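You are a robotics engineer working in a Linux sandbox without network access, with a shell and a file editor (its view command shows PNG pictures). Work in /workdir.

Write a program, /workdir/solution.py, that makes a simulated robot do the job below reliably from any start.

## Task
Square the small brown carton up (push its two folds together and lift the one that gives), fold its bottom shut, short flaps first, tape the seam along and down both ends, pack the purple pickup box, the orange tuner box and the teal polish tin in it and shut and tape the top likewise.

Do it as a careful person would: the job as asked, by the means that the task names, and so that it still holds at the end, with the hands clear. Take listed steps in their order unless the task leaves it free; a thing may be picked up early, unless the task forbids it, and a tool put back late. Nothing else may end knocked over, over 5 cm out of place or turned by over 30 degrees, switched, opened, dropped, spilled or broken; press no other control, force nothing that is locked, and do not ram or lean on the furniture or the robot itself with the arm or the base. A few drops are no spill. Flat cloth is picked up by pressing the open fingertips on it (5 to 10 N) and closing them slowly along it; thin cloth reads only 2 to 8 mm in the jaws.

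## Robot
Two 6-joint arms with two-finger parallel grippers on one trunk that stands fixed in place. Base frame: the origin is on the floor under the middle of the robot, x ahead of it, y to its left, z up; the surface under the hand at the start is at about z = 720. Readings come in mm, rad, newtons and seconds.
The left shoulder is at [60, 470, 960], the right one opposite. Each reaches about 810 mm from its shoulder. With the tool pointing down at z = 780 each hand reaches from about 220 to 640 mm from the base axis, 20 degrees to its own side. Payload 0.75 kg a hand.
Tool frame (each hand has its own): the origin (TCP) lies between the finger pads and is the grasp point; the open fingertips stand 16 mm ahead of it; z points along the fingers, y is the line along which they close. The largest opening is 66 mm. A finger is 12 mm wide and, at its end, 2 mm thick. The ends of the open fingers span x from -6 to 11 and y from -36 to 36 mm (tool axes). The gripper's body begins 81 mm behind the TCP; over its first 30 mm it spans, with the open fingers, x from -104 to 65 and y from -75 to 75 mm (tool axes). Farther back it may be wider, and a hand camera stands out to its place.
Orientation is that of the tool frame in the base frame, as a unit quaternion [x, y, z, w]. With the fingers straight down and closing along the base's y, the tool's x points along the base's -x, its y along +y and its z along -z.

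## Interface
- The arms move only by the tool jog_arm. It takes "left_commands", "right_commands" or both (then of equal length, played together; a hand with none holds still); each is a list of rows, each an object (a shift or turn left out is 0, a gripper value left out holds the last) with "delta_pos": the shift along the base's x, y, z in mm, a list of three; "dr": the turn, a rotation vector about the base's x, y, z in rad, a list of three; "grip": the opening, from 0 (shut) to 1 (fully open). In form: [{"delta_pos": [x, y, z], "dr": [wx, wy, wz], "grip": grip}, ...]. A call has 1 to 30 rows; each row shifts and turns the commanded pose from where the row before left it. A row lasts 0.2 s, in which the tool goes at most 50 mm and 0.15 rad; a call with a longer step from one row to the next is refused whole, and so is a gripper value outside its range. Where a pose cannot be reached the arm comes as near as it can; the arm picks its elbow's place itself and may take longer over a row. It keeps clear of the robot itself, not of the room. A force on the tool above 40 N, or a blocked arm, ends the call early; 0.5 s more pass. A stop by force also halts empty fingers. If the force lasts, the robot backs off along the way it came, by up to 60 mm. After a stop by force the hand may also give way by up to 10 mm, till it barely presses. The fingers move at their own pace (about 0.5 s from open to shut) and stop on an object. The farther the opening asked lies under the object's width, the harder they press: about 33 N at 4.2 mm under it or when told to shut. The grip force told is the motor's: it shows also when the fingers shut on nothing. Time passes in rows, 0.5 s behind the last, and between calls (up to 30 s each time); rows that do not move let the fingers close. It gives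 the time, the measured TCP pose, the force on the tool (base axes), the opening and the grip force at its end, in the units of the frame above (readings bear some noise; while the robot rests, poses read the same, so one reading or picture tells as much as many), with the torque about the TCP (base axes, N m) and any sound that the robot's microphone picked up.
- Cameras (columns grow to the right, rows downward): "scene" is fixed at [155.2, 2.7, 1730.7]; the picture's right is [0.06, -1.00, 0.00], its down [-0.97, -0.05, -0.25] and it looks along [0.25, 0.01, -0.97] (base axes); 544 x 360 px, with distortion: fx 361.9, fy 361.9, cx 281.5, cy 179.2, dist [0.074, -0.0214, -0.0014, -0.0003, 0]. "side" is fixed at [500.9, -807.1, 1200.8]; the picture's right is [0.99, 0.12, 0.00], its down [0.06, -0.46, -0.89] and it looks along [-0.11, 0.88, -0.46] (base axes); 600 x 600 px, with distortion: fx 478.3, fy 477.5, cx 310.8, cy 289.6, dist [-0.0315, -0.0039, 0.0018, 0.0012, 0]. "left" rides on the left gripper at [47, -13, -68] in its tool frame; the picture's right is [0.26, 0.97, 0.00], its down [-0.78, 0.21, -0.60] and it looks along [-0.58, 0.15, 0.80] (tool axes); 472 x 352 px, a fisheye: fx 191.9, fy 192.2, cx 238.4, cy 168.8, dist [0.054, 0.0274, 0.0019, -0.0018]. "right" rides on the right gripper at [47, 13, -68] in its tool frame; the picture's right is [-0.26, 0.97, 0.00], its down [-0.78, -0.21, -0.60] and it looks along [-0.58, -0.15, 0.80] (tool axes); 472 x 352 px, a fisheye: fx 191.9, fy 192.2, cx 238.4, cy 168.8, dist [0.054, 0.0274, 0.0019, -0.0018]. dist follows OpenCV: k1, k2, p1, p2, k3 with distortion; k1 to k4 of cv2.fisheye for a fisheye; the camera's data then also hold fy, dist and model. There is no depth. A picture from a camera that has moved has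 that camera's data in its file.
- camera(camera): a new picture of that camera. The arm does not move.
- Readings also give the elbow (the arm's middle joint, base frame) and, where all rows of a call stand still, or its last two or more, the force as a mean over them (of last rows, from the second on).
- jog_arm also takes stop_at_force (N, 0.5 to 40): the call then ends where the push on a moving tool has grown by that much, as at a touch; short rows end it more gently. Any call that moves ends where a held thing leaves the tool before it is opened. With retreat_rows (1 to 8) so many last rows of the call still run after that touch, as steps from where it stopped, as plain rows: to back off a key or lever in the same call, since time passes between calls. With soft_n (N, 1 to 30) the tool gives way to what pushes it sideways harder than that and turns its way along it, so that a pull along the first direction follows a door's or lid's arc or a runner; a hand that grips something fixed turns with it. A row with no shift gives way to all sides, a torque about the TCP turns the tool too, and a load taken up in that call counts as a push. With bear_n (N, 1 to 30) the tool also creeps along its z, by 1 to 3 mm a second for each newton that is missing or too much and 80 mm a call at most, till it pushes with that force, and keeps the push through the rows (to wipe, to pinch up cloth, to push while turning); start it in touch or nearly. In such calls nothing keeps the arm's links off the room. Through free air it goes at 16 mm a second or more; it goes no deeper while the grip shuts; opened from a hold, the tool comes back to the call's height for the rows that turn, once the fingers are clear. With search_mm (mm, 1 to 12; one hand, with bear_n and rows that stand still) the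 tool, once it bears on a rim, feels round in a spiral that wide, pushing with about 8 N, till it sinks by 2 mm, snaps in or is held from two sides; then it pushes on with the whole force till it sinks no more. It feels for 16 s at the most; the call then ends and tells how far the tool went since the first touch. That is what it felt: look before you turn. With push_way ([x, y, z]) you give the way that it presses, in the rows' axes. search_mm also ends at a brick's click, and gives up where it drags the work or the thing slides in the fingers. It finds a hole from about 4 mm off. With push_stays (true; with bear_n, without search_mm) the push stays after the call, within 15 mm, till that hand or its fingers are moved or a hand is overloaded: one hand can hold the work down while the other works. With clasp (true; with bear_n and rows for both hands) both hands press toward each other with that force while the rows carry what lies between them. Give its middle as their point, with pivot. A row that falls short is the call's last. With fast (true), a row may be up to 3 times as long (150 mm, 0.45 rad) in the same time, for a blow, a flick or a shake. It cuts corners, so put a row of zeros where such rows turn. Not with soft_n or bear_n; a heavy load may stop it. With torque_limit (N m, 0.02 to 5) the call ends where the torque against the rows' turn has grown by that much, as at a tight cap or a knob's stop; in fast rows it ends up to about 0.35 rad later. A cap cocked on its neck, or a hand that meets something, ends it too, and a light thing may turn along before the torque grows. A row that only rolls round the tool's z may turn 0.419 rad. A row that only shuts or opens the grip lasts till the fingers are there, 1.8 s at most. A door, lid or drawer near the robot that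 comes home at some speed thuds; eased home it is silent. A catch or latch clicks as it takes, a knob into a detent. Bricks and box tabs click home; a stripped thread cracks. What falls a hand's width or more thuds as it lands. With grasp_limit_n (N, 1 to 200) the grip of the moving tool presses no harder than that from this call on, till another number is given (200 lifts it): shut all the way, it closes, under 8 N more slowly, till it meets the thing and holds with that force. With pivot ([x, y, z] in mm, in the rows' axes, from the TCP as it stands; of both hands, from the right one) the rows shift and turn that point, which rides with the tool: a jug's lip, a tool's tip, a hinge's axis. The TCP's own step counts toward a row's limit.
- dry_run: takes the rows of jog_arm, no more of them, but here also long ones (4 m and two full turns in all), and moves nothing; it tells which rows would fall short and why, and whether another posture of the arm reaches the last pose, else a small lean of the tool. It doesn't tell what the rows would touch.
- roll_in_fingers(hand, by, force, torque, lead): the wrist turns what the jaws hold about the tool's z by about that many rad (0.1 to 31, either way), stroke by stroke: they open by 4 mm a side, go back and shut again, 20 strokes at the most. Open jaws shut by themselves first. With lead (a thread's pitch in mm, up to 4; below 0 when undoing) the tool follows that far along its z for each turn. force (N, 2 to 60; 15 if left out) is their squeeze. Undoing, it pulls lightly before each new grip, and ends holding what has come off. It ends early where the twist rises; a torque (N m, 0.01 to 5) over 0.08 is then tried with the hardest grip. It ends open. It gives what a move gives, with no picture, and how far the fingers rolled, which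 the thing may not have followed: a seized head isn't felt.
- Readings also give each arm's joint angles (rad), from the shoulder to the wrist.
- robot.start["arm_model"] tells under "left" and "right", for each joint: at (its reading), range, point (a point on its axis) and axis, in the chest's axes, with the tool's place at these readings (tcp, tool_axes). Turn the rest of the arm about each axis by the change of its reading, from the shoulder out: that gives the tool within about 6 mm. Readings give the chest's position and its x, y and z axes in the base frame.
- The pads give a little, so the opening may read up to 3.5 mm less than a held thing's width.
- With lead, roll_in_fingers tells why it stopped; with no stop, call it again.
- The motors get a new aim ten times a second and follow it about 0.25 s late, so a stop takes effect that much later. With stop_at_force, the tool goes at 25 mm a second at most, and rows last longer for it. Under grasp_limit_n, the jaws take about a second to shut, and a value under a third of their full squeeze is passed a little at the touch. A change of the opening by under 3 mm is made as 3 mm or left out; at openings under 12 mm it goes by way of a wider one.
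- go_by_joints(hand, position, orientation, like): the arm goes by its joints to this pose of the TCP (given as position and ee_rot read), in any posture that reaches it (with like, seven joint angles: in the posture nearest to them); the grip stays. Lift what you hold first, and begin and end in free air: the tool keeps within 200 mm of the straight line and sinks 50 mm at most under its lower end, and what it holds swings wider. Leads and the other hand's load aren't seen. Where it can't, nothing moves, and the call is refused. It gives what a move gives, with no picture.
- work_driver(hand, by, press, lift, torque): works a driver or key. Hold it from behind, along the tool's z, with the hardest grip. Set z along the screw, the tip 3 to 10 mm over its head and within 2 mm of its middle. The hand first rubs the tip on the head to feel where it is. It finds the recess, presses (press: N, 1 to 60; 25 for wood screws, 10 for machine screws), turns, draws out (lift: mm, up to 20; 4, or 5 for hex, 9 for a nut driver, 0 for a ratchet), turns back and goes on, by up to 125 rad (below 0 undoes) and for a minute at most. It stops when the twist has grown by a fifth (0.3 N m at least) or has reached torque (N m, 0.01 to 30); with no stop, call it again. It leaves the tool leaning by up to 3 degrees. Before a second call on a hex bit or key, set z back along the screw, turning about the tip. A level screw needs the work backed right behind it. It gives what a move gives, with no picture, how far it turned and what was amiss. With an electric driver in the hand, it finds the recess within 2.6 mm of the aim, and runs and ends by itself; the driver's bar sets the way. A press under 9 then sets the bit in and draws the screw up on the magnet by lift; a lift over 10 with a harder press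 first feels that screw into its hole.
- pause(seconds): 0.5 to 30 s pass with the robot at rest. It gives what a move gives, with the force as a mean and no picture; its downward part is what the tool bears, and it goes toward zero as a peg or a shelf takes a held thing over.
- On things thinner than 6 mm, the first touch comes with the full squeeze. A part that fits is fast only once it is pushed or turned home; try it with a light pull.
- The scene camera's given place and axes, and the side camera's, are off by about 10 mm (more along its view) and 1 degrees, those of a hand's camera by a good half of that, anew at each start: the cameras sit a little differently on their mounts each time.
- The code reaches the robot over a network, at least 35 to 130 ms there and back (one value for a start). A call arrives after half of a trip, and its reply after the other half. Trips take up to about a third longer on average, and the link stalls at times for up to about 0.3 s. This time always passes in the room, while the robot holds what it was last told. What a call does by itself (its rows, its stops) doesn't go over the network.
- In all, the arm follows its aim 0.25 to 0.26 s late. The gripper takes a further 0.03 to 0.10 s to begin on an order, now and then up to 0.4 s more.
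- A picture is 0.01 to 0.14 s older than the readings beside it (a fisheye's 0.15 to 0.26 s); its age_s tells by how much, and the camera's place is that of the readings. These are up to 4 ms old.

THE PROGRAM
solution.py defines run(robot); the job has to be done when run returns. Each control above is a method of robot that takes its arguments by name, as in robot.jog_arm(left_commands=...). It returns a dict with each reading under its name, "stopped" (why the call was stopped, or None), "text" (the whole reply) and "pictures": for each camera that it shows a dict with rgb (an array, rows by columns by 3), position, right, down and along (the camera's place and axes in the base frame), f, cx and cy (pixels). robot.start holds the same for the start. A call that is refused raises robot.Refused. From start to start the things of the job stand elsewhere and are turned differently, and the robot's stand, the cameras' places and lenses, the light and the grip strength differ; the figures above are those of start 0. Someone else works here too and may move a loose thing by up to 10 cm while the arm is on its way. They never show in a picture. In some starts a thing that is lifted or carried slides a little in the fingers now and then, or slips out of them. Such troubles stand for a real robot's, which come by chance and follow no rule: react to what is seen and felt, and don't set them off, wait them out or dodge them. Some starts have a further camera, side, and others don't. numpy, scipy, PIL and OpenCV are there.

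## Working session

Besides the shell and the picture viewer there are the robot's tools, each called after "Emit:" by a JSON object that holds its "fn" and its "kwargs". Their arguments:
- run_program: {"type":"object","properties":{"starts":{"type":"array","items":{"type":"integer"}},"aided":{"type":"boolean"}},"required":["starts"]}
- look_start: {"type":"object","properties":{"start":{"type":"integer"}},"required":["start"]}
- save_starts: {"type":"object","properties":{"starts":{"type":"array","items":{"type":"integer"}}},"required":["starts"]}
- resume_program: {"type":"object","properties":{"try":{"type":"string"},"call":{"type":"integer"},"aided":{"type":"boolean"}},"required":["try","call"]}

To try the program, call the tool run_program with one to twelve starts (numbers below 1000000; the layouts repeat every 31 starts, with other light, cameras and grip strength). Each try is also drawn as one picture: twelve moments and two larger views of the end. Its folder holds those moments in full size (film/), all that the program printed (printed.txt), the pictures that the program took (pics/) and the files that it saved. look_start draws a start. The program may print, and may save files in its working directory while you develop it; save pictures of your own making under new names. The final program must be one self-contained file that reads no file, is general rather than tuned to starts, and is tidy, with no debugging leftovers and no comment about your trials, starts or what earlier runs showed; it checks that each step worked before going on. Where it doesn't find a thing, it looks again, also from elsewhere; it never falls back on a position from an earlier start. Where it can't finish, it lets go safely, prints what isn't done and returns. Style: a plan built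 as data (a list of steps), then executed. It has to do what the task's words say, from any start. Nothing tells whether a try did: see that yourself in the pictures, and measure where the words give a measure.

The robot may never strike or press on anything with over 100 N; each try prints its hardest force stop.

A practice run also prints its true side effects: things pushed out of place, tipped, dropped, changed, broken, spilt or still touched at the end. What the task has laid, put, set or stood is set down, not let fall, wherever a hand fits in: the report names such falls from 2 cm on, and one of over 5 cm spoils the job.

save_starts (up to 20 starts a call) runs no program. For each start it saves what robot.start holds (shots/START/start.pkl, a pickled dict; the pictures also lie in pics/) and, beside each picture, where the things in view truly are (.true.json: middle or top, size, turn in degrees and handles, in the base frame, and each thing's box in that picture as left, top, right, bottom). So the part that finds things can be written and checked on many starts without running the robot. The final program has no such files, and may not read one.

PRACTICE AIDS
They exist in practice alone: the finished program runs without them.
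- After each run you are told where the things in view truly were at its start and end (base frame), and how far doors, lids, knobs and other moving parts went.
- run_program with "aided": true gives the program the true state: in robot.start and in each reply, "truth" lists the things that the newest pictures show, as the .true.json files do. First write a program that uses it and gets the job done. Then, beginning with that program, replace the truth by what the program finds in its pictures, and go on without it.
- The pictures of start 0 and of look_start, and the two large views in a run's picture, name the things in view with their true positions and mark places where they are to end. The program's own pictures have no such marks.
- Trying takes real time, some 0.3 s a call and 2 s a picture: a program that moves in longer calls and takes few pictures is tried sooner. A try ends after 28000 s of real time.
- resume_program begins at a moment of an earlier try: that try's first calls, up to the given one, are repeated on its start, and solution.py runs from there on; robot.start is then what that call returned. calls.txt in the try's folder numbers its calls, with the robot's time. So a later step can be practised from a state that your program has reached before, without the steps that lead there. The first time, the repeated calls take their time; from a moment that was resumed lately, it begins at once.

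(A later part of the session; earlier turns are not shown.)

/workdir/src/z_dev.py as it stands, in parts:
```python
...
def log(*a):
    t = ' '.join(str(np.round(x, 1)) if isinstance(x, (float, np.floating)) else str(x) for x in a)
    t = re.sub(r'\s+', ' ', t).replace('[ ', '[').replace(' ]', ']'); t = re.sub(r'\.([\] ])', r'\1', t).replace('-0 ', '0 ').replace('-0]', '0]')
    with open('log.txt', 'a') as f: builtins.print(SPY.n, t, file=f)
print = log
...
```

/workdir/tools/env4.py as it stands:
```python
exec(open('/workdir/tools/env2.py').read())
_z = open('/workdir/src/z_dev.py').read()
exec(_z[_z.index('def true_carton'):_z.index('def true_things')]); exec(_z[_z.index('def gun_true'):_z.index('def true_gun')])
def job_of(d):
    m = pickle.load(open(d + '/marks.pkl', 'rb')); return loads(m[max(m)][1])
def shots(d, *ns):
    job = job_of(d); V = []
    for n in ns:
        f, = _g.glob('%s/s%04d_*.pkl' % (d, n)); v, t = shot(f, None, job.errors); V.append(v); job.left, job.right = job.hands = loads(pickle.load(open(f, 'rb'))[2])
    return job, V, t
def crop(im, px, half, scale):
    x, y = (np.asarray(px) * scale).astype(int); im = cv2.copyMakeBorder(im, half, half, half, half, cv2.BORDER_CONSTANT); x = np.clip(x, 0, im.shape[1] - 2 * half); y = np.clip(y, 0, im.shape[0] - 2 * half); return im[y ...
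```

```bash
cd /workdir; cat > tools/stages.py <<'E'
"""mean and spread of the roller's true state at each taping stage, first try of each stage in a pass only"""
import re, sys, glob, numpy as np
S = {}
for run in sys.argv[1:]:
  for d in sorted(glob.glob('/workdir/runs/%s_start*' % run)):
    seen = set(); bad = False
    for l in open(d + '/log.txt'):
        if ' grasped ' in l: seen = set(); bad = False; last = None
        m = re.match(r'\d+ \(([^)]*)\) R\[([^]]*)\] L(\S+) t(\S+) y(\S+) in \[([^]]*)\] \[([^]]*)\] e\[([^]]*)\] f\[([^]]*)\]', l)
        if m and 'np.' not in m[1]:
            if m[1] in seen: bad = True
            seen.add(m[1])
            if not bad: S.setdefault(m[1], []).append([float(x) for g in m.groups()[1:] for x in g.split()])
print('stage n | R | L t y | in | rot | e | f')
for k, v in S.items():
    v = np.array(v)
    if len(v) < 8: continue
    q = np.percentile(v, [16, 50, 84], axis=0); c = ['%d±%d' % (a, round(b)) for a, b in zip(q[1], (q[2] - q[0]) / 2)]
    print('%-22s %2d' % (k, len(v)), '|'.join(' '.join(c[i:i + 3]) for i in range(0, 15, 3)))
E
python3 tools/stages.py 084 090 092; grep -n "class Gun" -A48 src/d_things.py; grep -n "def on_handle" -A36 src/e_sight.py; grep -n "def tinted" -A26 src/e_sight.py; grep -n "def tint_meter" -A22 src/e_sight.py
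```

```text
stage n | R | L t y | in | rot | e | f
-150 22 -15            64 -144±3 -9±14 12±3|-16±0 2±4 -2±2|12±3 -3±2 0±4|-1±2 -2±4 0±0|0±1 0±1 0±1
-140 -56 -15 0 0 -3    64 -140±3 -6±2 -58±2|-16±0 1±2 -1±2|12±3 -3±1 1±4|-1±2 -2±4 0±1|0±1 0±1 0±1
-120 -56 -15 4 0 -1    64 -119±1 3±3 -58±3|-17±1 0±2 3±2|13±3 -4±1 1±4|-2±2 -1±5 4±2|-1±5 0±2 -1±1
-120 -56 -15 8 0 2     64 -119±1 1±6 -60±2|-17±1 1±2 1±2|14±4 -4±1 1±4|-9±2 -4±4 11±1|2±4 1±2 0±2
-120 -4 -15 8 0 6      64 -119±0 3±6 -10±2|-16±2 1±2 0±2|14±4 -4±2 1±4|-10±2 -4±5 12±1|5±4 3±2 0±2
-120 -4 -14 0 0 0      59 -127±7 13±11 -14±3|-14±2 -3±2 0±4|17±4 -3±2 2±4|-1±2 4±4 1±2|-1±2 1±1 -1±1
-135 24 -14            59 -141±8 13±11 14±3|-14±2 -4±2 0±4|17±3 -3±2 2±4|-1±4 4±4 1±2|-1±1 1±1 -1±1
-85 24 -6 0 0 2        59 -84±4 1±5 21±2|-7±1 0±1 -1±3|16±4 -3±2 3±4|-1±2 4±3 1±2|0±1 0±1 0±1
-85 11 -6 0 6 3        59 -84±9 -2±7 12±0|-7±2 1±1 -2±3|17±3 -2±2 2±4|-2±2 3±4 -1±1|-3±2 1±2 0±4
-60 11 0 1 8 5         56 -53±9 -2±5 11±0|-2±2 2±1 -1±3|15±4 -2±1 2±4|-1±2 2±4 -1±1|0±2 -2±2 0±2
-12 11 0 1 8 5         56 -7±10 -3±7 12±0|-2±2 2±1 -2±2|16±4 -2±1 1±4|-2±2 2±4 -1±0|-1±2 -3±2 0±2
-12 11 0 0 8 4         56 -8±11 -3±7 12±0|-2±2 2±2 -2±3|16±4 -2±1 1±3|-1±2 2±4 -1±0|0±2 -2±2 0±2
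40 11 10 1 8 2         54 44±15 -1±8 11±0|8±4 2±2 0±2|15±3 -1±2 0±4|-1±2 1±3 -1±1|-1±2 0±2 0±2
70 11 28 2 8 2         54 79±12 -1±8 11±0|25±3 0±3 3±2|12±3 -1±2 0±3|-1±1 0±3 2±2|1±4 0±3 1±4
88 11 45 1 7 3         54 88±9 -2±9 10±1|44±2 0±2 3±2|12±4 -1±2 -1±4|-1±2 0±4 4±2|-1±4 -1±3 -2±4
108 11 53 1 7 4        54 119±29 -3±10 0±24|49±9 0±3 5±2|13±3 -1±2 0±3|-1±2 -1±3 1±5|5±10 -4±4 -9±11
120 13 53 0 1 5        54 121±12 -1±10 7±8|51±4 2±2 2±2|13±4 0±3 0±3|0±1 0±4 -2±2|-2±1 1±2 -2±2
144 8 53 0 0 2         54 141±11 -3±9 8±8|53±3 2±2 1±2|13±4 0±3 0±3|0±1 -1±4 -2±2|-3±1 2±2 1±2
144 -16 53 0 0 -1      53 144±12 -8±10 -18±7|53±4 3±2 1±1|13±4 1±2 0±3|0±1 -1±4 -2±2|0±1 0±1 0±1
116 -16 54 0 0 1       53 122±6 -6±9 -25±6|53±2 2±2 1±1|13±3 1±2 -1±3|0±1 -1±4 -2±2|4±5 -1±1 -5±2
120 -16 54 -3 0 3      53 121±0 -4±8 -20±4|54±2 4±3 0±2|14±4 1±2 -1±3|2±2 -1±4 -6±1|1±6 1±1 -2±3
120 -16 54 -4 0 3      52 121±0 -5±8 -22±4|53±2 4±2 1±2|14±3 1±2 -1±3|3±2 -2±3 -8±1|0±5 1±2 -4±2
120 -16 54 -8 0 7      52 122±0 -9±8 -22±4|54±2 3±2 4±3|14±3 1±2 -1±4|9±3 -5±3 -12±2|0±5 1±1 -2±3
120 -35 54 -8 1 11     52 122±1 -7±9 -38±4|54±1 3±2 4±3|14±4 1±2 -1±3|10±2 -6±4 -12±2|-2±5 -1±2 3±2
120 -62 48 -8 1 13     52 122±1 -5±11 -68±6|49±1 3±2 4±3|14±4 1±2 -1±3|10±2 -6±4 -12±2|-3±6 -1±2 -1±3
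120 -62 41 -7 0 12     43 122±2 -4±6 -67±2|42±0 4±1 3±2|15±3 1±2 -1±4|11±2 -5±3 -13±1|-2±4 0±1 0±3
120 -61 34 -7 0 12     43 125±2 -4±6 -60±2|35±1 4±1 2±2|15±3 1±2 -1±3|11±2 -5±3 -13±1|1±4 0±2 5±3
123 -60 26 -6 0 10     43 131±2 -4±5 -54±2|27±2 4±1 1±2|15±3 0±2 0±4|11±2 -5±3 -13±1|1±2 3±2 10±2
160 -50 25             16 175±9 8±11 -56±2|20±2 -3±2 0±3|19±3 0±2 -1±2|2±3 4±2 -6±2|0±1 -2±1 -1±1
160 60 20              32 177±11 8±11 51±3|15±3 -1±3 3±4|15±4 0±2 2±4|3±2 3±4 -6±2|-2±2 0±2 -3±2
148 -58 50              9 173±5 -20±11 -76±5|41±1 4±2 3±2|12±6 0±4 1±2|1±2 -2±6 -6±1|1±0 -1±0 2±1
94:class Gun(Thing):
95-    """The tape gun. Its first axis runs from the handle to the roller, its third along the roller."""
96-    size, weight = vec(307, 125, 58), 4.5
97-    ROLL, HANDLE, ROLLER, GRIP = vec(38.4, 8.4, 0), vec(-84, -18, 0), vec(142.5, -51, 0), vec(-46, -18, -8)
98-    FACE, BREADTH = (-22, -18, 13), 21.2
99-    SIDE_PLATE = np.array([(-38, -30, -27), (-38, 25, -27), (66, 25, -27), (150, -42, -27), (142, -55, -27)])
100-    RESTING = [(np.eye(3), 29), (turn(X, 180), 28), (turn(Y, -22) @ turn(X, -90), 49), (turn(Y, -7) @ turn(X, 90), 45)]
101-
102-    def moved(self, by):
103-        """Six values shift it and turn it about the grip, in its own axes."""
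104-        if len(by) == 3:
105-            return super().moved(by)
106-        axes = self.axes @ rotation(by[3:])
107-        return Gun(self.point(*self.GRIP + by[:3]) - axes @ self.GRIP, axes)
108-
109-    def swivelled(self, angle):
110-        turned = self.moved([0, 0, angle])
111-        return turned.moved([*(self.point(*self.ROLL) - turned.point(*self.ROLL))[:2], 0])
112-
113-    def red_handle(self, views):
114-        """How many of a dozen points on the handle show red in the views, less those that show another colour."""
115-        points = np.array([self.point(*self.HANDLE + (along, 0, 10)) for along in range(-55, 56, 10)])
116-        pixels = [view.camera.pixel(points) for view in views]
117-        return sum((sample(view.colours['red'], at) * 2 - 1) @ sample(view.usable, at) for view, at in zip(views, pixels))
118-
119-    def rivals(self, views):
120-        best = max(sorted(range(-180, 180, 2), key=abs), key=lambda angle: self.swivelled(angle).red_handle(views))
121-        return [self.swivelled(best + angle) for angle in (0, 4, -4)]
122-
123-    def boxes(self):
124-        return [Box(self.point(*middle), self.axes, vec(*size)) for middle, size in (
125-            (self.HANDLE, (140, 24, 36)), (self.ROLL, (110, 110, 58)), ((125, -40, 0), (60, 46, 58)))]
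126-
127-    def bodies(self):
128-        """The corners of the convex parts that are strongly coloured: handle, roll, and the roller with the tape to it."""
129-        rims = np.array([heading(angle) + Z * side for angle, side in product(range(0, 360, 20), (-1, 1))])
130-        parts = (self.HANDLE + CORNERS * (63, 9, 15), self.ROLL + rims * (53, 53, 22.5),
131-                 np.concatenate([self.ROLLER + rims * (11, 11, 22.5), self.ROLL + rims[:2] * (0, 0, 22.5)]))
132-        return [self.middle + part @ self.axes.T for part in parts]
133-
134-    def paint(self):
135-        return [('red', disc(*self.ROLL[:2], 36)), ('red', slab(*self.HANDLE[:2], 130, 26))]
136-
137-    def outline(self, eye):
138-        hub = Outline.of_drum(self.point(*self.ROLL + 23.5 * Z), self.axes, 36.6, 0, eye)
139-        return (Outline.of_drum(self.point(*self.ROLL), self.axes, 54, 47, eye) + Outline(hub.edges[:16], hub.faces[:0])
140-                + Outline.of_drum(self.point(*self.ROLLER), self.axes, 12, 49, eye)
141-                + Outline.of_rounded(Box(self.point(*self.HANDLE), self.axes, vec(127, 19, 30)), eye))
142-
137:def on_handle(gun, view):
138-    """The gun moved till its handle lies on the red band that the holding hand sees, and how clear the band's sides are.
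139-
140-    The band's width at either end tells how far that end is from the camera."""
141-    def redness(along, across):
142-        points = gun.middle + (face + along[:, None, None] * X + across[:, None] * Y) @ gun.axes.T
143-        return cv2.GaussianBlur(sample(red, view.camera.pixel(points)), (0, 0), 2).clip(0)
144-
145-    def side(best):
146-        lean, column = np.unravel_index(best, sums.shape)
147-        return across[column] + leans[lean] * vec(-0.05, 0.05)
148-
149-    red, face, eye = view.rgb.astype(np.float32) @ np.float32((1, -2, 1)), vec(*Gun.FACE), (view.camera.place - gun.middle) @ gun.axes
150-    along, across, leans = np.arange(-8, -90, -1.0), np.arange(-25, 25, 0.1), np.arange(-160, 161, 2)
151-    band = redness(along, across)
152-    slope = np.gradient(band / (band.max(1, keepdims=True) + 20), axis=1)
153-    columns = np.arange(len(across))[:, None] + leans[:, None, None] * np.linspace(-0.5, 0.5, len(along))
154-    sums = sample(slope, np.stack(np.broadcast_arrays(columns, np.arange(len(along))), -1)).sum(2)
155-    left, right = side(sums.argmax()), side(sums.argmin())
156-    middle, scale, ahead = (left + right) / 2, Gun.BREADTH / np.maximum(right - left, 5), np.arange(-23, 37, 0.25)
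157-    end = ahead[np.gradient(redness(ahead, middle[0] + np.arange(-4, 5)).mean(1)).argmin()]
158-    head, tail, tip = (eye + (face + (x, middle[k], 0) - eye) * scale[k] for x, k in ((along[0], 0), (along[-1], 1), (end, 0)))
159-    way = unit(head - tail)
160-    turned = gun.moved([0, 0, 0, *np.degrees(np.cross(X, way))])
161-    shift = gun.point(*head + way * ((tip - head) @ way)) - turned.point(*face)
162-    return replace(turned, middle=turned.middle + shift), min(sums.max(), -sums.min())
163-
164-
165-def slot_depth(carton, view):
166-    """How much darker the flat carton is where the slots between its upper flaps should be."""
167-    along, out = np.meshgrid(np.arange(-14, 15, 2.0), np.r_[-112:-58:4, 60:114:4])
168-    points = carton.at(-1, 1) + along[..., None] * carton.axes[:, 0] + out[..., None] * carton.axes[:, 2]
169-    pixels = view.camera.pixel(points)
170-    tones = sample(view.tone, pixels)[(sample(view.usable, pixels) > 0.99).all(1)]
171-    return np.median(tones) - tones.mean(0).min() if len(tones) else 0.0
172-
173-
106:def tinted(gun, views):
107-    """The shift and turn at which the held gun's silhouette covers the strong colours in the views, and how much of it does."""
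108-    def cover(by):
109-        return meter(gun.moved([*by[:3], 0, *by[3:]]))
110-
111-    meter = tint_meter(views)
112-    _, by = minimise(lambda by: 8 * norm(by / vec(8, 4, 4, 8, 2)) ** 2 + cover(by) @ (-2, 1),
113-                     (0, 12), (0, 8), (0, 8), (0, 5, -5, 10, -10, 15), (0, 3))
114-    vivid, area = cover(by)
115-    return by, vivid / (area + 200)
116-
117-
118-def spot_fallen(views, around, radius):
119-    """The gun in whichever way it rests, found by its red handle and fitted by its strong colours, or None."""
120-    def fitted(gun):
121-        cost, by = descend(lambda by: meter(gun.moved(by)) @ (-2, 1), (0, 0, 0), (12, 12, 6))
122-        return cost, gun.moved(by)
123-
124-    meter, guesses = tint_meter(views), []
125-    for view in views:
126-        peaks = locate(view, [('red', slab(0, 0, 105, 22))], TABLE + 38, around, radius, range(0, 180, 10), 4.0)
127-        score, yaw, place = max(peaks, key=lambda peak: peak[0])
128-        for (axes, height), about in product(Gun.RESTING, (0, 180) if score > 0.25 else ()):
129-            gun = Gun(Z * (TABLE + height), turn(Z, yaw + about) @ axes)
130-            guesses.append(gun.moved([*(place - gun.point(*Gun.HANDLE - 8 * X))[:2], 0]))
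131-    fits = [fitted(gun) for gun in sorted(guesses, key=lambda gun: meter(gun) @ (-2, 1))[:14]]
132-    log('  fallen', *['%d:%s' % (c, np.r_[g.middle[:2], g.yaw, g.axes[2, 1:] * 10].round()) for c, g in sorted(fits, key=lambda f: f[0])[:5:2]])
86:def tint_meter(views):
87-    """A function that counts the pixels of a gun's strongly coloured parts: those that show such a colour, and all."""
88-    def cover(gun):
89-        sums, bodies = np.zeros(2), [(body, 255) for body in gun.bodies()]
90-        for view, tint in zip(views, tints):
91-            mask, behind = np.zeros(tint.shape[:2], np.uint8), (view.camera.place - gun.middle) @ gun.axes[:, 2] < 0
92-            for body, value in bodies + [(gun.middle + Gun.SIDE_PLATE @ gun.axes.T, 0)] * int(behind):
93-                hull = cv2.convexHull(np.round(view.camera.pixel(body).clip(-5e3, 5e3) * 16).astype(np.int32))
94-                cv2.fillConvexPoly(mask, hull, value, cv2.LINE_AA, 4)
95-            sums += mask.ravel().astype(np.float32) @ tint.reshape(-1, 2) / 255
96-        return sums
97-
98-    tints = []
99-    for view in views:
100-        strength = view.redness + view.yellowness
101-        vivid = above(strength, np.percentile(strength[view.usable > 0], 80) + 0.25, 0.3)
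102-        tints.append(np.dstack([vivid * view.usable, view.usable]).astype(np.float32))
103-    return cover
104-
105-
106-def tinted(gun, views):
107-    """The shift and turn at which the held gun's silhouette covers the strong colours in the views, and how much of it does."""
108-    def cover(by):
```

```bash
cd /workdir; cat > tools/passes.py <<'E'
import re, sys, glob, numpy as np
def passes(*runs):
  for run in runs:
    for d in sorted(glob.glob('/workdir/runs/%s_start*' % run)):
      P = None
      for l in open(d + '/log.txt'):
        if ' grasped ' in l and 'R[' in l:
            if P: yield P
            P = {'name': d.split('/')[-1].replace('_start', ':') + '@' + l.split()[0], 'looks': []}
        if P is None: continue
        m = re.match(r'\d+ \(([^)]*)\) R\[([^]]*)\] L(\S+) t(\S+) y(\S+) in \[([^]]*)\] \[([^]]*)\] e\[([^]]*)\] f\[([^]]*)\] o(\d+)', l)
        if m and 'np.' not in m[1]: P.setdefault(m[1], []).append(np.array([float(x) for g in m.groups()[1:] for x in g.split()]))
        m = re.search(r'look gun m(\S+) n0 roller err \[([^]]*)\] \[([^]]*)\]', l)
        if m: P['looks'].append(np.array([float(x) for g in m.groups() for x in g.split()]))
      if P: yield P
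if __name__ == '__main__':
    rows = []
    for P in passes(*sys.argv[1:]):
        try: c, a, b, e = P['-135 24 -14'][0], P['-85 24 -6 0 0 2'][0], P['-85 11 -6 0 6 3'][0], P.get('40 11 10 1 8 2', [np.zeros(19)])[0]
        except KeyError: continue
        w = P['-120 -4 -15 8 0 6']
        rows.append((c[11], '%-12s n%d w%3d o%d rot%s | above %3d %3d | on %3d %3d rot%s y%d | at40 %3d %3d rot%s y%d | look %s' % (P['name'], len(w), w[0][1], w[0][18], c[9:12].astype(int), *a[:2], *b[:2], b[9:12].astype(int), b[5], *e[:2], e[9:12].astype(int), e[5], P['looks'][1][1:].astype(int))))
    for _, r in sorted(rows): print(re.sub(r'\[ +', '[', r))
E
python3 tools/passes.py 084 092 | sed 's/  */ /g'
```

```text
092:71@328 n2 w 24 o24 rot[-4 1 -3] | above -88 5 | on -87 8 rot[-5 -1 -5] y-5 | at40 36 -10 rot[-4 -5 -4] y-3 | look [-9 -3 6 4 0 1]
084:76@829 n1 w 0 o25 rot[0 1 -1] | above -86 6 | on -89 4 rot[0 0 -1] y0 | at40 41 6 rot[1 0 -2] y2 | look [0 2 5 0 -2 0]
084:67@350 n1 w-10 o27 rot[0 12 0] | above -86 -1 | on -89 -1 rot[2 10 -2] y1 | at40 36 -2 rot[1 10 -1] y1 | look [-2 2 3 0 -1 0]
084:68@322 n1 w 5 o26 rot[-1 0 0] | above -88 1 | on -88 -1 rot[-2 -1 -1] y-2 | at40 38 -1 rot[2 -2 -1] y3 | look [-4 3 -1 1 0 1]
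084:70@282 n1 w 0 o26 rot[2 1 0] | above -84 3 | on -83 4 rot[1 0 -2] y0 | at40 46 2 rot[1 0 -1] y0 | look [0 3 2 -2 -1 1]
084:70@807 n1 w 1 o26 rot[1 4 0] | above -81 0 | on -81 -2 rot[-1 3 -1] y-2 | at40 51 0 rot[0 3 -2] y0 | look [0 3 -1 -1 0 1]
084:71@291 n1 w 7 o25 rot[-2 4 0] | above -85 15 | on -86 12 rot[0 5 -2] y1 | at40 41 13 rot[0 5 -2] y1 | look [-5 0 3 2 0 1]
084:72@836 n1 w 5 o26 rot[-1 5 0] | above -83 1 | on -87 -4 rot[-1 4 -1] y-2 | at40 43 -3 rot[1 3 -1] y1 | look [-1 4 3 -2 -1 1]
084:74@405 n1 w 1 o26 rot[1 4 0] | above -91 22 | on -89 22 rot[1 2 -2] y2 | at40 25 -10 rot[1 -3 1] y1 | look [-1 6 4 -1 0 1]
084:76@325 n1 w 3 o25 rot[0 0 0] | above -87 7 | on -93 4 rot[0 -2 -1] y0 | at40 41 1 rot[0 -2 -1] y1 | look [0 3 9 0 -3 1]
084:77@299 n1 w 2 o25 rot[1 -1 0] | above -86 1 | on -86 2 rot[0 -2 -1] y2 | at40 44 2 rot[-1 -2 -2] y1 | look [-3 4 5 0 0 1]
084:78@304 n1 w 1 o26 rot[0 -2 0] | above -84 2 | on -86 3 rot[0 -3 -2] y0 | at40 41 0 rot[0 -3 -1] y1 | look [-3 4 2 0 -1 1]
084:78@822 n1 w 5 o26 rot[-1 1 0] | above -80 6 | on -80 1 rot[0 -1 -1] y0 | at40 45 6 rot[-1 0 -1] y1 | look [-3 6 6 -1 -1 1]
092:105@304 n1 w 5 o26 rot[2 -1 0] | above -89 1 | on -92 -1 rot[1 -2 -1] y0 | at40 37 0 rot[0 -2 -1] y0 | look [-2 4 4 -2 0 0]
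092:109@468 n1 w 2 o25 rot[-1 3 0] | above -83 1 | on -84 -4 rot[-5 2 -1] y-6 | at40 43 -4 rot[0 2 -1] y0 | look [-2 5 -2 1 0 1]
092:112@302 n1 w 6 o25 rot[-2 0 0] | above -84 7 | on -83 9 rot[-2 -1 -1] y-1 | at40 37 10 rot[0 -1 -1] y0 | look [-5 1 8 0 -1 0]
084:68@834 n1 w 8 o26 rot[0 -2 1] | above -84 3 | on -88 3 rot[-1 -3 0] y-1 | at40 43 3 rot[-1 -3 -1] y0 | look [-4 0 0 0 0 0]
084:69@283 n1 w 3 o26 rot[2 13 1] | above -87 1 | on -91 -1 rot[1 12 -1] y1 | at40 41 5 rot[0 13 -1] y1 | look [-1 4 3 -2 -1 0]
084:72@304 n1 w 3 o26 rot[-3 7 1] | above -87 -1 | on -85 -5 rot[-1 5 -1] y-2 | at40 53 -9 rot[-1 3 -2] y0 | look [0 4 0 2 -1 1]
084:74@279 n1 w -2 o26 rot[1 4 1] | above -79 -15 | on -82 -19 rot[-4 3 0] y-5 | at40 53 -12 rot[0 1 0] y2 | look [1 12 -10 1 3 2]
084:74@929 n1 w 2 o26 rot[-4 2 1] | above -86 13 | on -88 7 rot[-2 -1 -1] y-2 | at40 32 7 rot[-3 -1 0] y-3 | look [-7 -3 12 2 -2 -1]
084:75@827 n1 w 3 o26 rot[0 4 1] | above -83 -1 | on -85 -8 rot[-1 3 0] y-3 | at40 45 -8 rot[0 2 0] y0 | look [1 2 -3 1 -1 0]
092:114@296 n1 w 2 o26 rot[-1 7 1] | above -87 5 | on -88 3 rot[0 5 -1] y0 | at40 45 3 rot[1 6 -1] y0 | look [-1 0 1 1 -2 -1]
092:114@760 n1 w 2 o26 rot[0 5 1] | above -86 9 | on -88 5 rot[1 3 -1] y0 | at40 41 1 rot[-1 3 -1] y-1 | look [-1 -1 3 2 -3 -1]
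092:97@298 n1 w -3 o26 rot[-2 8 1] | above -88 2 | on -84 -1 rot[-3 6 -1] y-2 | at40 45 -5 rot[-2 5 -1] y0 | look [-3 2 7 2 -1 0]
092:97@821 n1 w -1 o26 rot[-1 5 1] | above -85 4 | on -86 4 rot[-3 3 -1] y-2 | at40 43 2 rot[-4 3 -1] y-2 | look [-3 3 9 1 -1 1]
084:75@280 n1 w 1 o26 rot[-1 6 2] | above -82 -3 | on -87 -4 rot[-1 4 0] y-2 | at40 49 -4 rot[0 4 0] y0 | look [2 2 -5 3 0 0]
092:100@344 n1 w 5 o25 rot[2 7 2] | above -89 -2 | on -90 -9 rot[-4 5 0] y-3 | at40 43 -5 rot[-1 5 0] y1 | look [1 5 0 -1 -1 0]
092:67@1064 n1 w -2 o27 rot[-1 7 2] | above -85 0 | on -83 -6 rot[-4 6 -1] y-5 | at40 40 -9 rot[0 4 0] y1 | look [-5 1 2 1 0 0]
092:71@467 n1 w 8 o24 rot[-2 6 2] | above -87 0 | on -74 -5 rot[-1 3 -2] y-1 | at40 50 -27 rot[0 -3 -1] y1 | look [-6 2 2 2 1 1]
092:73@779 n1 w 7 o24 rot[-11 3 3] | above -82 1 | on -75 -6 rot[-8 1 -1] y-9 | at40 65 -13 rot[-5 -2 -2] y-4 | look [-4 6 -2 10 0 1]
092:112@811 n1 w 7 o25 rot[-3 0 4] | above -75 14 | on -68 9 rot[-3 1 -1] y-3 | at40 63 12 rot[-1 1 -2] y0 | look [-4 3 4 3 0 1]
092:105@1008 n1 w 4 o25 rot[-7 5 5] | above -86 -2 | on -68 -6 rot[-5 4 -2] y-6 | at40 72 -12 rot[-6 1 -4] y-3 | look [-5 4 -1 10 1 1]
092:109@311 n2 w 27 o24 rot[-7 2 5] | above -81 -5 | on -68 -9 rot[-8 1 -2] y-8 | at40 68 -14 rot[-5 -1 -4] y-4 | look [-5 3 -2 7 1 1]
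092:117@297 n1 w 8 o25 rot[-3 1 5] | above -80 0 | on -74 -2 rot[-3 2 0] y-3 | at40 61 -1 rot[-2 1 -1] y-1 | look [0 4 -5 5 1 1]
092:117@776 n1 w 7 o25 rot[-4 -2 5] | above -74 3 | on -77 0 rot[-2 -2 1] y-4 | at40 64 1 rot[-2 -3 -1] y-1 | look [-1 5 -1 5 0 1]
092:120@284 n1 w -2 o26 rot[-5 6 5] | above -79 -5 | on -68 -13 rot[-4 4 -1] y-5 | at40 0 0 rot[0 0 0] y0 | look [0 10 -7 5 0 0]
092:120@603 n1 w 8 o26 rot[-3 2 5] | above -79 -7 | on -69 -12 rot[-8 2 -1] y-9 | at40 77 -12 rot[-6 0 -4] y-9 | look [-2 9 -5 3 0 0]
092:67@940 n1 w -1 o27 rot[-6 6 5] | above -79 -4 | on -68 -7 rot[-3 4 -1] y-5 | at40 69 -14 rot[-2 1 -3] y0 | look [-5 3 0 6 0 1]
092:71@1189 n2 w 24 o24 rot[-11 0 5] | above -88 4 | on -71 -2 rot[-6 -3 -2] y-6 | at40 65 -11 rot[-5 -6 -4] y-3 | look [-10 -2 3 10 0 1]
092:71@616 n2 w 18 o24 rot[-4 3 5] | above -83 2 | on -70 -3 rot[-5 1 -1] y-6 | at40 64 -10 rot[-3 -1 -3] y-3 | look [-7 1 4 4 0 1]
092:73@278 n1 w 12 o24 rot[-4 5 5] | above -83 1 | on -72 -1 rot[-3 3 -1] y-5 | at40 67 -8 rot[-6 2 -2] y-5 | look [-2 4 0 4 0 1]
092:99@1092 n1 w 7 o26 rot[-9 -1 5] | above -85 -4 | on -77 -13 rot[-8 -2 -1] y-9 | at40 66 -8 rot[-3 -2 -3] y-2 | look [-2 4 -8 8 0 0]
092:99@300 n1 w 13 o25 rot[-4 6 5] | above -88 -7 | on -79 -14 rot[-6 4 0] y-6 | at40 68 -9 rot[0 3 -3] y2 | look [0 3 -5 6 -1 0]
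092:99@827 n1 w 9 o26 rot[-8 0 5] | above -83 -1 | on -70 -13 rot[-7 -2 -1] y-8 | at40 75 -16 rot[-7 -4 -4] y-5 | look [-2 4 -6 8 -1 0]
092:99@961 n1 w 10 o26 rot[-7 -1 5] | above -87 -5 | on -74 -13 rot[-8 -3 -1] y-9 | at40 69 -11 rot[-2 -4 -4] y-1 | look [-2 4 -6 7 0 0]
092:100@1132 n1 w 12 o25 rot[-7 4 6] | above -81 -12 | on -70 -14 rot[-9 3 0] y-9 | at40 74 -16 rot[-6 0 -2] y-4 | look [-1 8 -7 9 0 0]
092:120@370 n1 w 17 o26 rot[-7 5 6] | above -80 -5 | on -66 -8 rot[-4 4 0] y-5 | at40 0 0 rot[0 0 0] y0 | look [-1 11 -3 4 0 1]
092:120@469 n1 w 16 o26 rot[-7 5 6] | above -76 -5 | on -71 -13 rot[-6 4 1] y-7 | at40 74 -20 rot[-3 2 -3] y-3 | look [0 10 -6 5 1 0]
092:67@319 n1 w -7 o27 rot[-6 6 6] | above -80 -1 | on -67 -10 rot[-5 5 -2] y-6 | at40 76 -14 rot[-2 1 -4] y0 | look [-5 2 -1 6 0 0]
```

```bash
cd /workdir; for r in 084 090 092; do echo $r; python3 tools/stages.py $r | sed -n 2,10p; done; diff bak_src_083/i_tape.py src/i_tape.py | head -70; for r in 084 092; do grep -h "grasped" runs/${r}*/log.txt | sed -E 's/.* in (\[[^]]*\]).*/\1/' | tr '\n' ' '; echo; done
```

```text
084
-150 22 -15            19 -143±3 -12±10 13±5|-16±1 4±3 -1±1|12±4 -2±1 -2±3|0±1 -3±3 -1±1|0±1 0±1 0±1
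-140 -56 -15 0 0 -3    19 -141±3 -6±2 -58±2|-17±1 1±1 0±2|12±4 -3±1 -2±3|-1±2 -3±3 -1±1|0±1 0±1 0±1
-120 -56 -15 4 0 -1    19 -120±1 2±2 -57±2|-18±1 1±1 4±1|13±3 -3±1 -3±3|-1±1 -3±2 4±1|-5±4 -1±2 -1±2
-120 -56 -15 8 0 2     19 -119±1 -1±3 -60±2|-16±1 2±1 2±2|14±4 -4±0 -2±3|-8±2 -6±2 12±1|3±4 2±1 1±2
-120 -4 -15 8 0 6      19 -119±0 2±2 -10±2|-16±1 2±1 -1±2|14±4 -3±1 -2±3|-9±2 -6±2 13±2|7±4 3±2 1±2
-120 -4 -14 0 0 0      19 -124±2 17±6 -14±2|-14±0 -4±2 2±1|18±3 -2±1 0±3|0±2 4±3 0±1|-1±1 1±2 0±2
-135 24 -14            19 -139±2 15±6 15±2|-14±0 -4±2 2±1|18±3 -3±1 0±3|0±1 4±3 0±0|-1±1 1±1 0±2
-85 24 -6 0 0 2        19 -85±3 1±4 22±3|-7±1 0±1 0±2|18±4 -2±1 0±3|0±1 4±3 0±0|0±1 0±1 0±1
-85 11 -6 0 6 3        19 -87±3 1±4 12±0|-7±1 1±1 0±2|17±4 -2±2 -1±3|0±1 2±4 -1±1|-3±2 1±2 1±3
090
-150 22 -15            13 -143±2 -18±12 11±3|-17±1 4±4 -2±2|14±2 -3±2 -2±5|-1±1 -4±5 -1±1|0±1 0±1 0±1
-140 -56 -15 0 0 -3    13 -139±2 -6±2 -57±2|-17±1 1±0 0±1|13±2 -3±1 -2±4|-1±0 -4±4 -1±1|0±2 0±1 0±2
-120 -56 -15 4 0 -1    13 -120±1 3±2 -57±3|-17±2 1±1 4±1|14±2 -4±2 -2±4|-1±1 -3±4 4±2|-5±4 -1±1 -1±1
-120 -56 -15 8 0 2     13 -119±1 -1±4 -59±4|-17±2 1±1 0±2|16±1 -4±2 -1±4|-9±2 -6±4 12±1|2±4 1±2 1±1
-120 -4 -15 8 0 6      13 -120±1 0±4 -10±4|-16±1 2±1 -1±3|16±2 -4±2 -1±4|-10±3 -7±4 12±2|6±4 3±1 2±1
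-120 -4 -14 0 0 0      13 -125±4 17±6 -15±3|-14±1 -5±2 1±2|19±2 -3±2 1±5|0±2 4±4 1±2|-1±1 1±2 -1±1
-135 24 -14            13 -139±4 17±7 13±3|-14±1 -5±2 2±2|19±1 -3±2 1±5|0±2 4±4 0±1|-1±1 1±1 -1±2
-85 24 -6 0 0 2        13 -84±2 0±3 22±2|-7±0 1±0 0±2|19±1 -3±2 0±4|-1±1 4±4 0±1|0±1 1±2 0±1
-85 11 -6 0 6 3        13 -86±8 -2±3 12±0|-7±2 1±1 -1±1|18±2 -3±2 0±5|-1±1 2±5 -1±1|-3±2 2±2 1±1
092
-150 22 -15            32 -145±4 -5±13 12±3|-16±1 -1±4 -2±3|12±3 -3±3 3±4|-2±3 1±4 0±0|0±1 0±1 0±1
-140 -56 -15 0 0 -3    32 -141±4 -6±3 -58±2|-16±1 0±2 -2±3|11±3 -3±2 3±4|-2±2 1±4 0±0|0±1 0±1 0±1
-120 -56 -15 4 0 -1    32 -119±1 4±5 -59±4|-17±1 -1±2 3±2|13±4 -4±2 4±4|-3±2 2±4 5±2|0±5 0±2 -1±1
-120 -56 -15 8 0 2     32 -119±1 4±8 -61±3|-17±1 0±2 2±2|13±4 -4±2 4±4|-9±2 0±4 11±2|0±4 1±2 0±2
-120 -4 -15 8 0 6      32 -119±1 7±9 -9±2|-17±2 0±2 0±2|13±4 -4±2 4±4|-10±2 0±4 12±1|2±4 3±2 0±2
-120 -4 -14 0 0 0      27 -134±8 3±9 -17±2|-10±2 -2±2 -4±4|14±2 -3±2 4±4|-5±2 5±3 5±2|-1±2 1±1 -1±1
-135 24 -14            27 -149±8 5±10 11±2|-10±2 -2±2 -3±3|14±2 -3±2 4±4|-4±3 5±3 5±2|0±1 1±1 -1±1
-85 24 -6 0 0 2        27 -83±4 0±4 21±2|-7±1 0±1 -4±3|14±2 -3±2 5±3|-4±3 5±3 4±2|0±1 0±0 -1±0
-85 11 -6 0 6 3        27 -74±9 -6±8 12±0|-10±2 1±1 -5±4|14±2 -2±2 5±3|-4±3 3±3 -1±0|-3±2 -1±3 -1±3
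12,17c12,17
< READY = [(-190, 50, -10), (-150, 22, -15), (-140, -56, -15)]
< FIRST_END = [(-ON_END, -56, -15, 4, 0, 2), (-ON_END, -56, -15, 8, 0, 5), (-ON_END, -4, -15, 8, 0, 9)]
< FIRST_CORNER = [(-ON_END, -4, -14, 0, 0, 2), (-135, 24, -14)]
< FIRST_HALF = [(-60, ON_TOP, 0, 1, 5, 7), (-12, ON_TOP, 0, 1, 5, 7), (-12, ON_TOP, 0, 0, 5, 7)]
< SECOND_HALF = [(40, ON_TOP, 10, 1, 6, 8), (70, ON_TOP, 28, 2, 6, 9), (88, ON_TOP, 45, 1, 6, 11), (108, ON_TOP, 53, 1, 6, 12)]
< SECOND_CORNER = [(120, 13, 53, 0, 1, 12), (144, 8, 53, 0, 0, 4)]
---
> READY = [(-190, 50, -10), (-150, 22, -15), (-140, -56, -15, 0, 0, -3)]
> FIRST_END = [(-ON_END, -56, -15, 4, 0, -1), (-ON_END, -56, -15, 8, 0, 2), (-ON_END, -4, -15, 8, 0, 6)]
> FIRST_CORNER = [(-ON_END, -4, -14, 0, 0, 0), (-135, 24, -14)]
> FIRST_HALF = [(-60, ON_TOP, 0, 1, 8, 5), (-12, ON_TOP, 0, 1, 8, 5), (-12, ON_TOP, 0, 0, 8, 4)]
> SECOND_HALF = [(40, ON_TOP, 10, 1, 8, 2), (70, ON_TOP, 28, 2, 8, 2), (88, ON_TOP, 45, 1, 7, 3), (108, ON_TOP, 53, 1, 7, 4)]
> SECOND_CORNER = [(120, 13, 53, 0, 1, 5), (144, 8, 53, 0, 0, 2)]
20d19
< AWAY = [(160, -50, 25), (160, 60, 20)]
90,91c89,90
<     before, (view,) = job.things['gun'], job.views(job.right, fixed=())
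<     if not job.spot_in(view, 'gun', before, before.middle, 40) or norm(job.things['gun'].middle - before.middle) > 22:
---
>     before = job.things['gun']
>     if not job.spot_in(job.views(job.right, fixed=()), 'gun', before, before.middle, 40) or norm(job.things['gun'].middle - before.middle) > 22:
211,214c210,216
<     for stage in stages:
<         move(job, {job.right: rolling(job.carton, job.right.held, *stage)}, speed=speed, spin=14)
<         rg(job, stage)
<         if abs(job.right.miss @ job.carton.axes[:, 0]) > 34:
---
>     """Take the roller through the stages, with the gun leaning a little less where the arm would be stretched straight."""
>     hand = job.right
>     for along, height, lean, *push in stages:
>         poses = [rolling(job.carton, hand.held, along, height, lean - less, *push) for less in range(6)]
>         move(job, {hand: next((pose for pose in poses if hand.span(pose) < 586), poses[-1])}, speed=speed, spin=14)
>         rg(job, (along, height, lean, *push))
>         if abs(hand.miss @ job.carton.axes[:, 0]) > 34:
218,223c220,222
< def roll_on(job, stages):
<     """Roll, and listen for the tape coming off the roll."""
<     job.sounds = ''
<     roll(job, stages)
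<     if 'rip' not in job.sounds:
<         raise Trouble('the tape does not take hold')
---
> def land_on_first_end(job):
>     roll(job, READY[2:], 60, Job.settle)
>     return FIRST_END
227c226
<     """Set the roller down just beyond the first edge; farther on, if it drops off the edge."""
---
>     """Set the roller down just beyond the first edge; farther on, if it drops off the edge. The stages from there on."""
229,230c228,229
<         roll(job, [(along, 24, -6, 0, 0, 3)], move=Job.settle)
<         roll(job, [(along, ON_TOP, -6, 0, 5, 4)])
---
>         roll(job, [(along, 24, -6, 0, 0, 2)], move=Job.settle)
>         roll(job, [(along, ON_TOP, -6, 0, 6, 3)])
232c231
<             return
---
>             return FIRST_HALF
237c236
< def land_on_end(job):
---
> def land_on_second_end(job):
241d239
<         stages = [(stage[0], min(stage[1], height), *stage[2:]) for stage in SECOND_END]
244c242
<             return stages
---
>             return [(stage[0], min(stage[1], height), *stage[2:]) for stage in SECOND_END]
[2 3 -5] [0 5 -4] [3 3 -6] [4 2 -5] [0 1 -2] [-1 0 -2] [8 2 -4] [10 1 -3] [-2 2 -2] [3 2 -1] [0 2 -2] [3 2 -3] [7 2 -2] [-2 3 -3] [-3 4 -4] [8 3 -3] [4 3 -5] [8 3 -5] [7 4 -5] [11 5 -1] 
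[0 3 1] [-2 2 1] [-1 2 0] [8 2 -2] [7 3 0] [5 3 1] [6 3 0] [7 1 -1] [6 1 0] [-5 -5 2] [-3 -6 1] [2 4 0] [4 2 1] [3 8 0] [3 9 1] [3 9 2] [5 9 1] [1 2 -1] [-2 3 2] [-1 4 1] [10 2 -1] [6 1 0] [4 0 2] [6 0 0] [10 1 0] [8 6 0] [10 5 2] [6 1 1] [6 1 1] [1 4 0] [1 2 1] [-3 0 1] [-2 1 1] 
```

```bash
cd /workdir; cat tools/env5.py; ls runs/092_start109 | tr '\n' ' ' | cut -c1-900; echo; awk '$1>=366 && $1<=400' runs/092_start112/log.txt | cut -c1-170
```

```text
exec(open('/workdir/tools/env4.py').read())
def log(*a): print(*a)
def sh(*a): pass
rg = ri = rs = rf = sh
def mark(d, k):
    d, = _g.glob('/workdir/runs/' + d); m = pickle.load(open(d + '/marks.pkl', 'rb')); return next(loads(v[1]) for v in m.values() if v[0] == k)
def why(h, P, job, *but):
    st = in_step({h: P}, 200, 50)[h]; q, room = max((h.track(st, f) for f in (0, 1)), key=lambda r: r[1]); cl = h.clearance(q, job.obstacles('carton', *but), max(p.gap or 0 for p in P))
    k = int(np.argmax([norm(p.force) for p in st]))
    return 'room%.2f cl%d@%d/%d str%d jump%.2f q5[%d %d]' % (room, cl.min(), cl.argmin(), len(cl), norm(h.pose(q[k] + h.give(q[k], st[k])).p - h.pose(q[k]).p), np.abs(np.diff(q, axis=0)).max(), *np.degrees([q[:, 4].min(), q[:, 4].max()]))
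calls.txt film film.png log.txt marks.pkl pics printed.txt s0003_scene.pkl s0004_side.pkl s0007_left.pkl s0010_left.pkl s0013_left.pkl s0016_left.pkl s0020_left.pkl s0024_left.pkl s0028_right.pkl s0031_right.pkl s0034_right.pkl s0037_right.pkl s0041_right.pkl s0045_right.pkl s0047_scene.pkl s0048_side.pkl s0050_scene.pkl s0051_side.pkl s0052_left.pkl s0054_scene.pkl s0055_side.pkl s0056_right.pkl s0060_right.pkl s0076_scene.pkl s0077_side.pkl s0078_right.pkl s0081_scene.pkl s0082_side.pkl s0097_scene.pkl s0098_side.pkl s0102_scene.pkl s0103_side.pkl s0104_left.pkl s0105_right.pkl s0128_scene.pkl s0129_side.pkl s0134_scene.pkl s0135_side.pkl s0136_right.pkl s0150_scene.pkl s0151_side.pkl s0154_scene.pkl s0155_side.pkl s0156_right.pkl s0172_scene.pkl s0173_side.pkl s0176_scene.pkl s0177_side.pkl s0178_right.pkl s0193_scene.pkl s0194_side.pkl s0195_scene.pkl s0196_side.pkl s0197_scene.pkl s

366 (120 -62 41 -7 0 12) R[120 0 -65] L43 t3 y2 in [16 2 1] [10 -8 -12] e[0 1 0] f[12 4 -5] o25 C[386 -143] d-48 
367  ! heard: snap
367 (120 -61 34 -7 0 12) R[125 -2 -62] L36 t4 y1 in [16 2 1] [10 -8 -13] e[3 0 4] f[12 4 -4] o25 C[386 -143] d-48 
368 (123 -60 26 -6 0 10) R[129 -3 -55] L28 t4 y-2 in [16 2 2] [9 -7 -13] e[3 2 10] f[10 2 1] o25 C[386 -143] d-48 
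369 (160 np.float64(-27) np.float64(39)) R[185 -7 -44] L32 t0 y6 in [16 3 2] [6 -4 -9] e[0 -1 0] f[-4 -3 -5] o24 C[386 -143] d-48 
370 (160 60 20) R[182 0 49] L14 t1 y4 in [17 2 2] [5 -3 -8] e[-1 1 -3] f[1 1 -5] o23 C[386 -143] d-48 
376  ! stopped in row 22 (right hand): the force on the tool passed its limit at 40 N (the readings are from after th 
376 tape the bottom: stopped in row 22 (right hand): the force on the tool passed its limit at 40 N (the readings are from after the stop); the commanded pose is now the 
376 TROUBLE [('tape', 2266), ('put_gun_back', 2058), ('move', 362), ('send', 357)] 
381  l e[0 0 0] f[0 0 1] r e[0 0 0] f[-2 -1 -2] o22 C[386 -144 841] d-48 th88
387 over home R[-365 -87 -157] L23 t27 y-38 in [19 1 5] [1 -5 -1] e[0 0 0] f[-1 0 6] o22 C[386 -144] d-48 
391 down R[-351 -89 -145] L90 t57 y-1 in [15 1 -1] [1 -40 0] e[0 0 -1] f[2 -3 0] o22 C[386 -144] d-48 
398  look carton m0.48 n244 err [-1 0 0] th-1 [0 0 90 90] C[386 -144 841] d-48 th88 B[90 90 0 0]
399  stripe scene [64 69 68 66 66 68 66 66 69 68 68 70]
```

```bash
cd /workdir; ls runs/092_start112 | grep s03[78]; cat tools/raw.py; python3 tools/raw.py 092_start112 378 379 381; sed -n 370,378p runs/092_start112/calls.txt
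```

```text
s0378_scene.pkl
s0379_side.pkl
s0380_left.pkl
s0381_right.pkl
"""raw.py RUN n... : the saved pictures side by side"""
import sys, glob, pickle, numpy as np, cv2
ims = []
for n in sys.argv[2:]:
    f, = glob.glob('/workdir/runs/%s/s%04d_*.pkl' % (sys.argv[1], int(n))); p, t, _ = pickle.load(open(f, 'rb')); im = p['rgb']; ims.append(cv2.resize(im, (im.shape[1] * 400 // im.shape[0], 400)))
    for k, v in t.items():
        if 'gun' in k: print(n, k, v['centre'], v['yaw'], v['tilt'], v.get('foot_top_z'), 'seen at', v['n'])
cv2.imwrite('/workdir/view/m.png', np.hstack(ims)[..., ::-1])
378 red tape gun [488.0, -409.0, 870.0] -13.0 74 [712.0, 1028.0] seen at 378
379 red tape gun [488.0, -409.0, 870.0] -13.0 74 [712.0, 1028.0] seen at 379
381 red tape gun [488.0, -409.0, 870.0] -13.0 74 [712.0, 1028.0] seen at 381
370 704.1 s jog_arm
371 705.5 s jog_arm
372 706.3 s jog_arm
373 713.1 s jog_arm
374 713.9 s jog_arm
375 721.2 s jog_arm
376 726.5 s jog_arm
377 727.6 s pause
378 727.7 s camera
```

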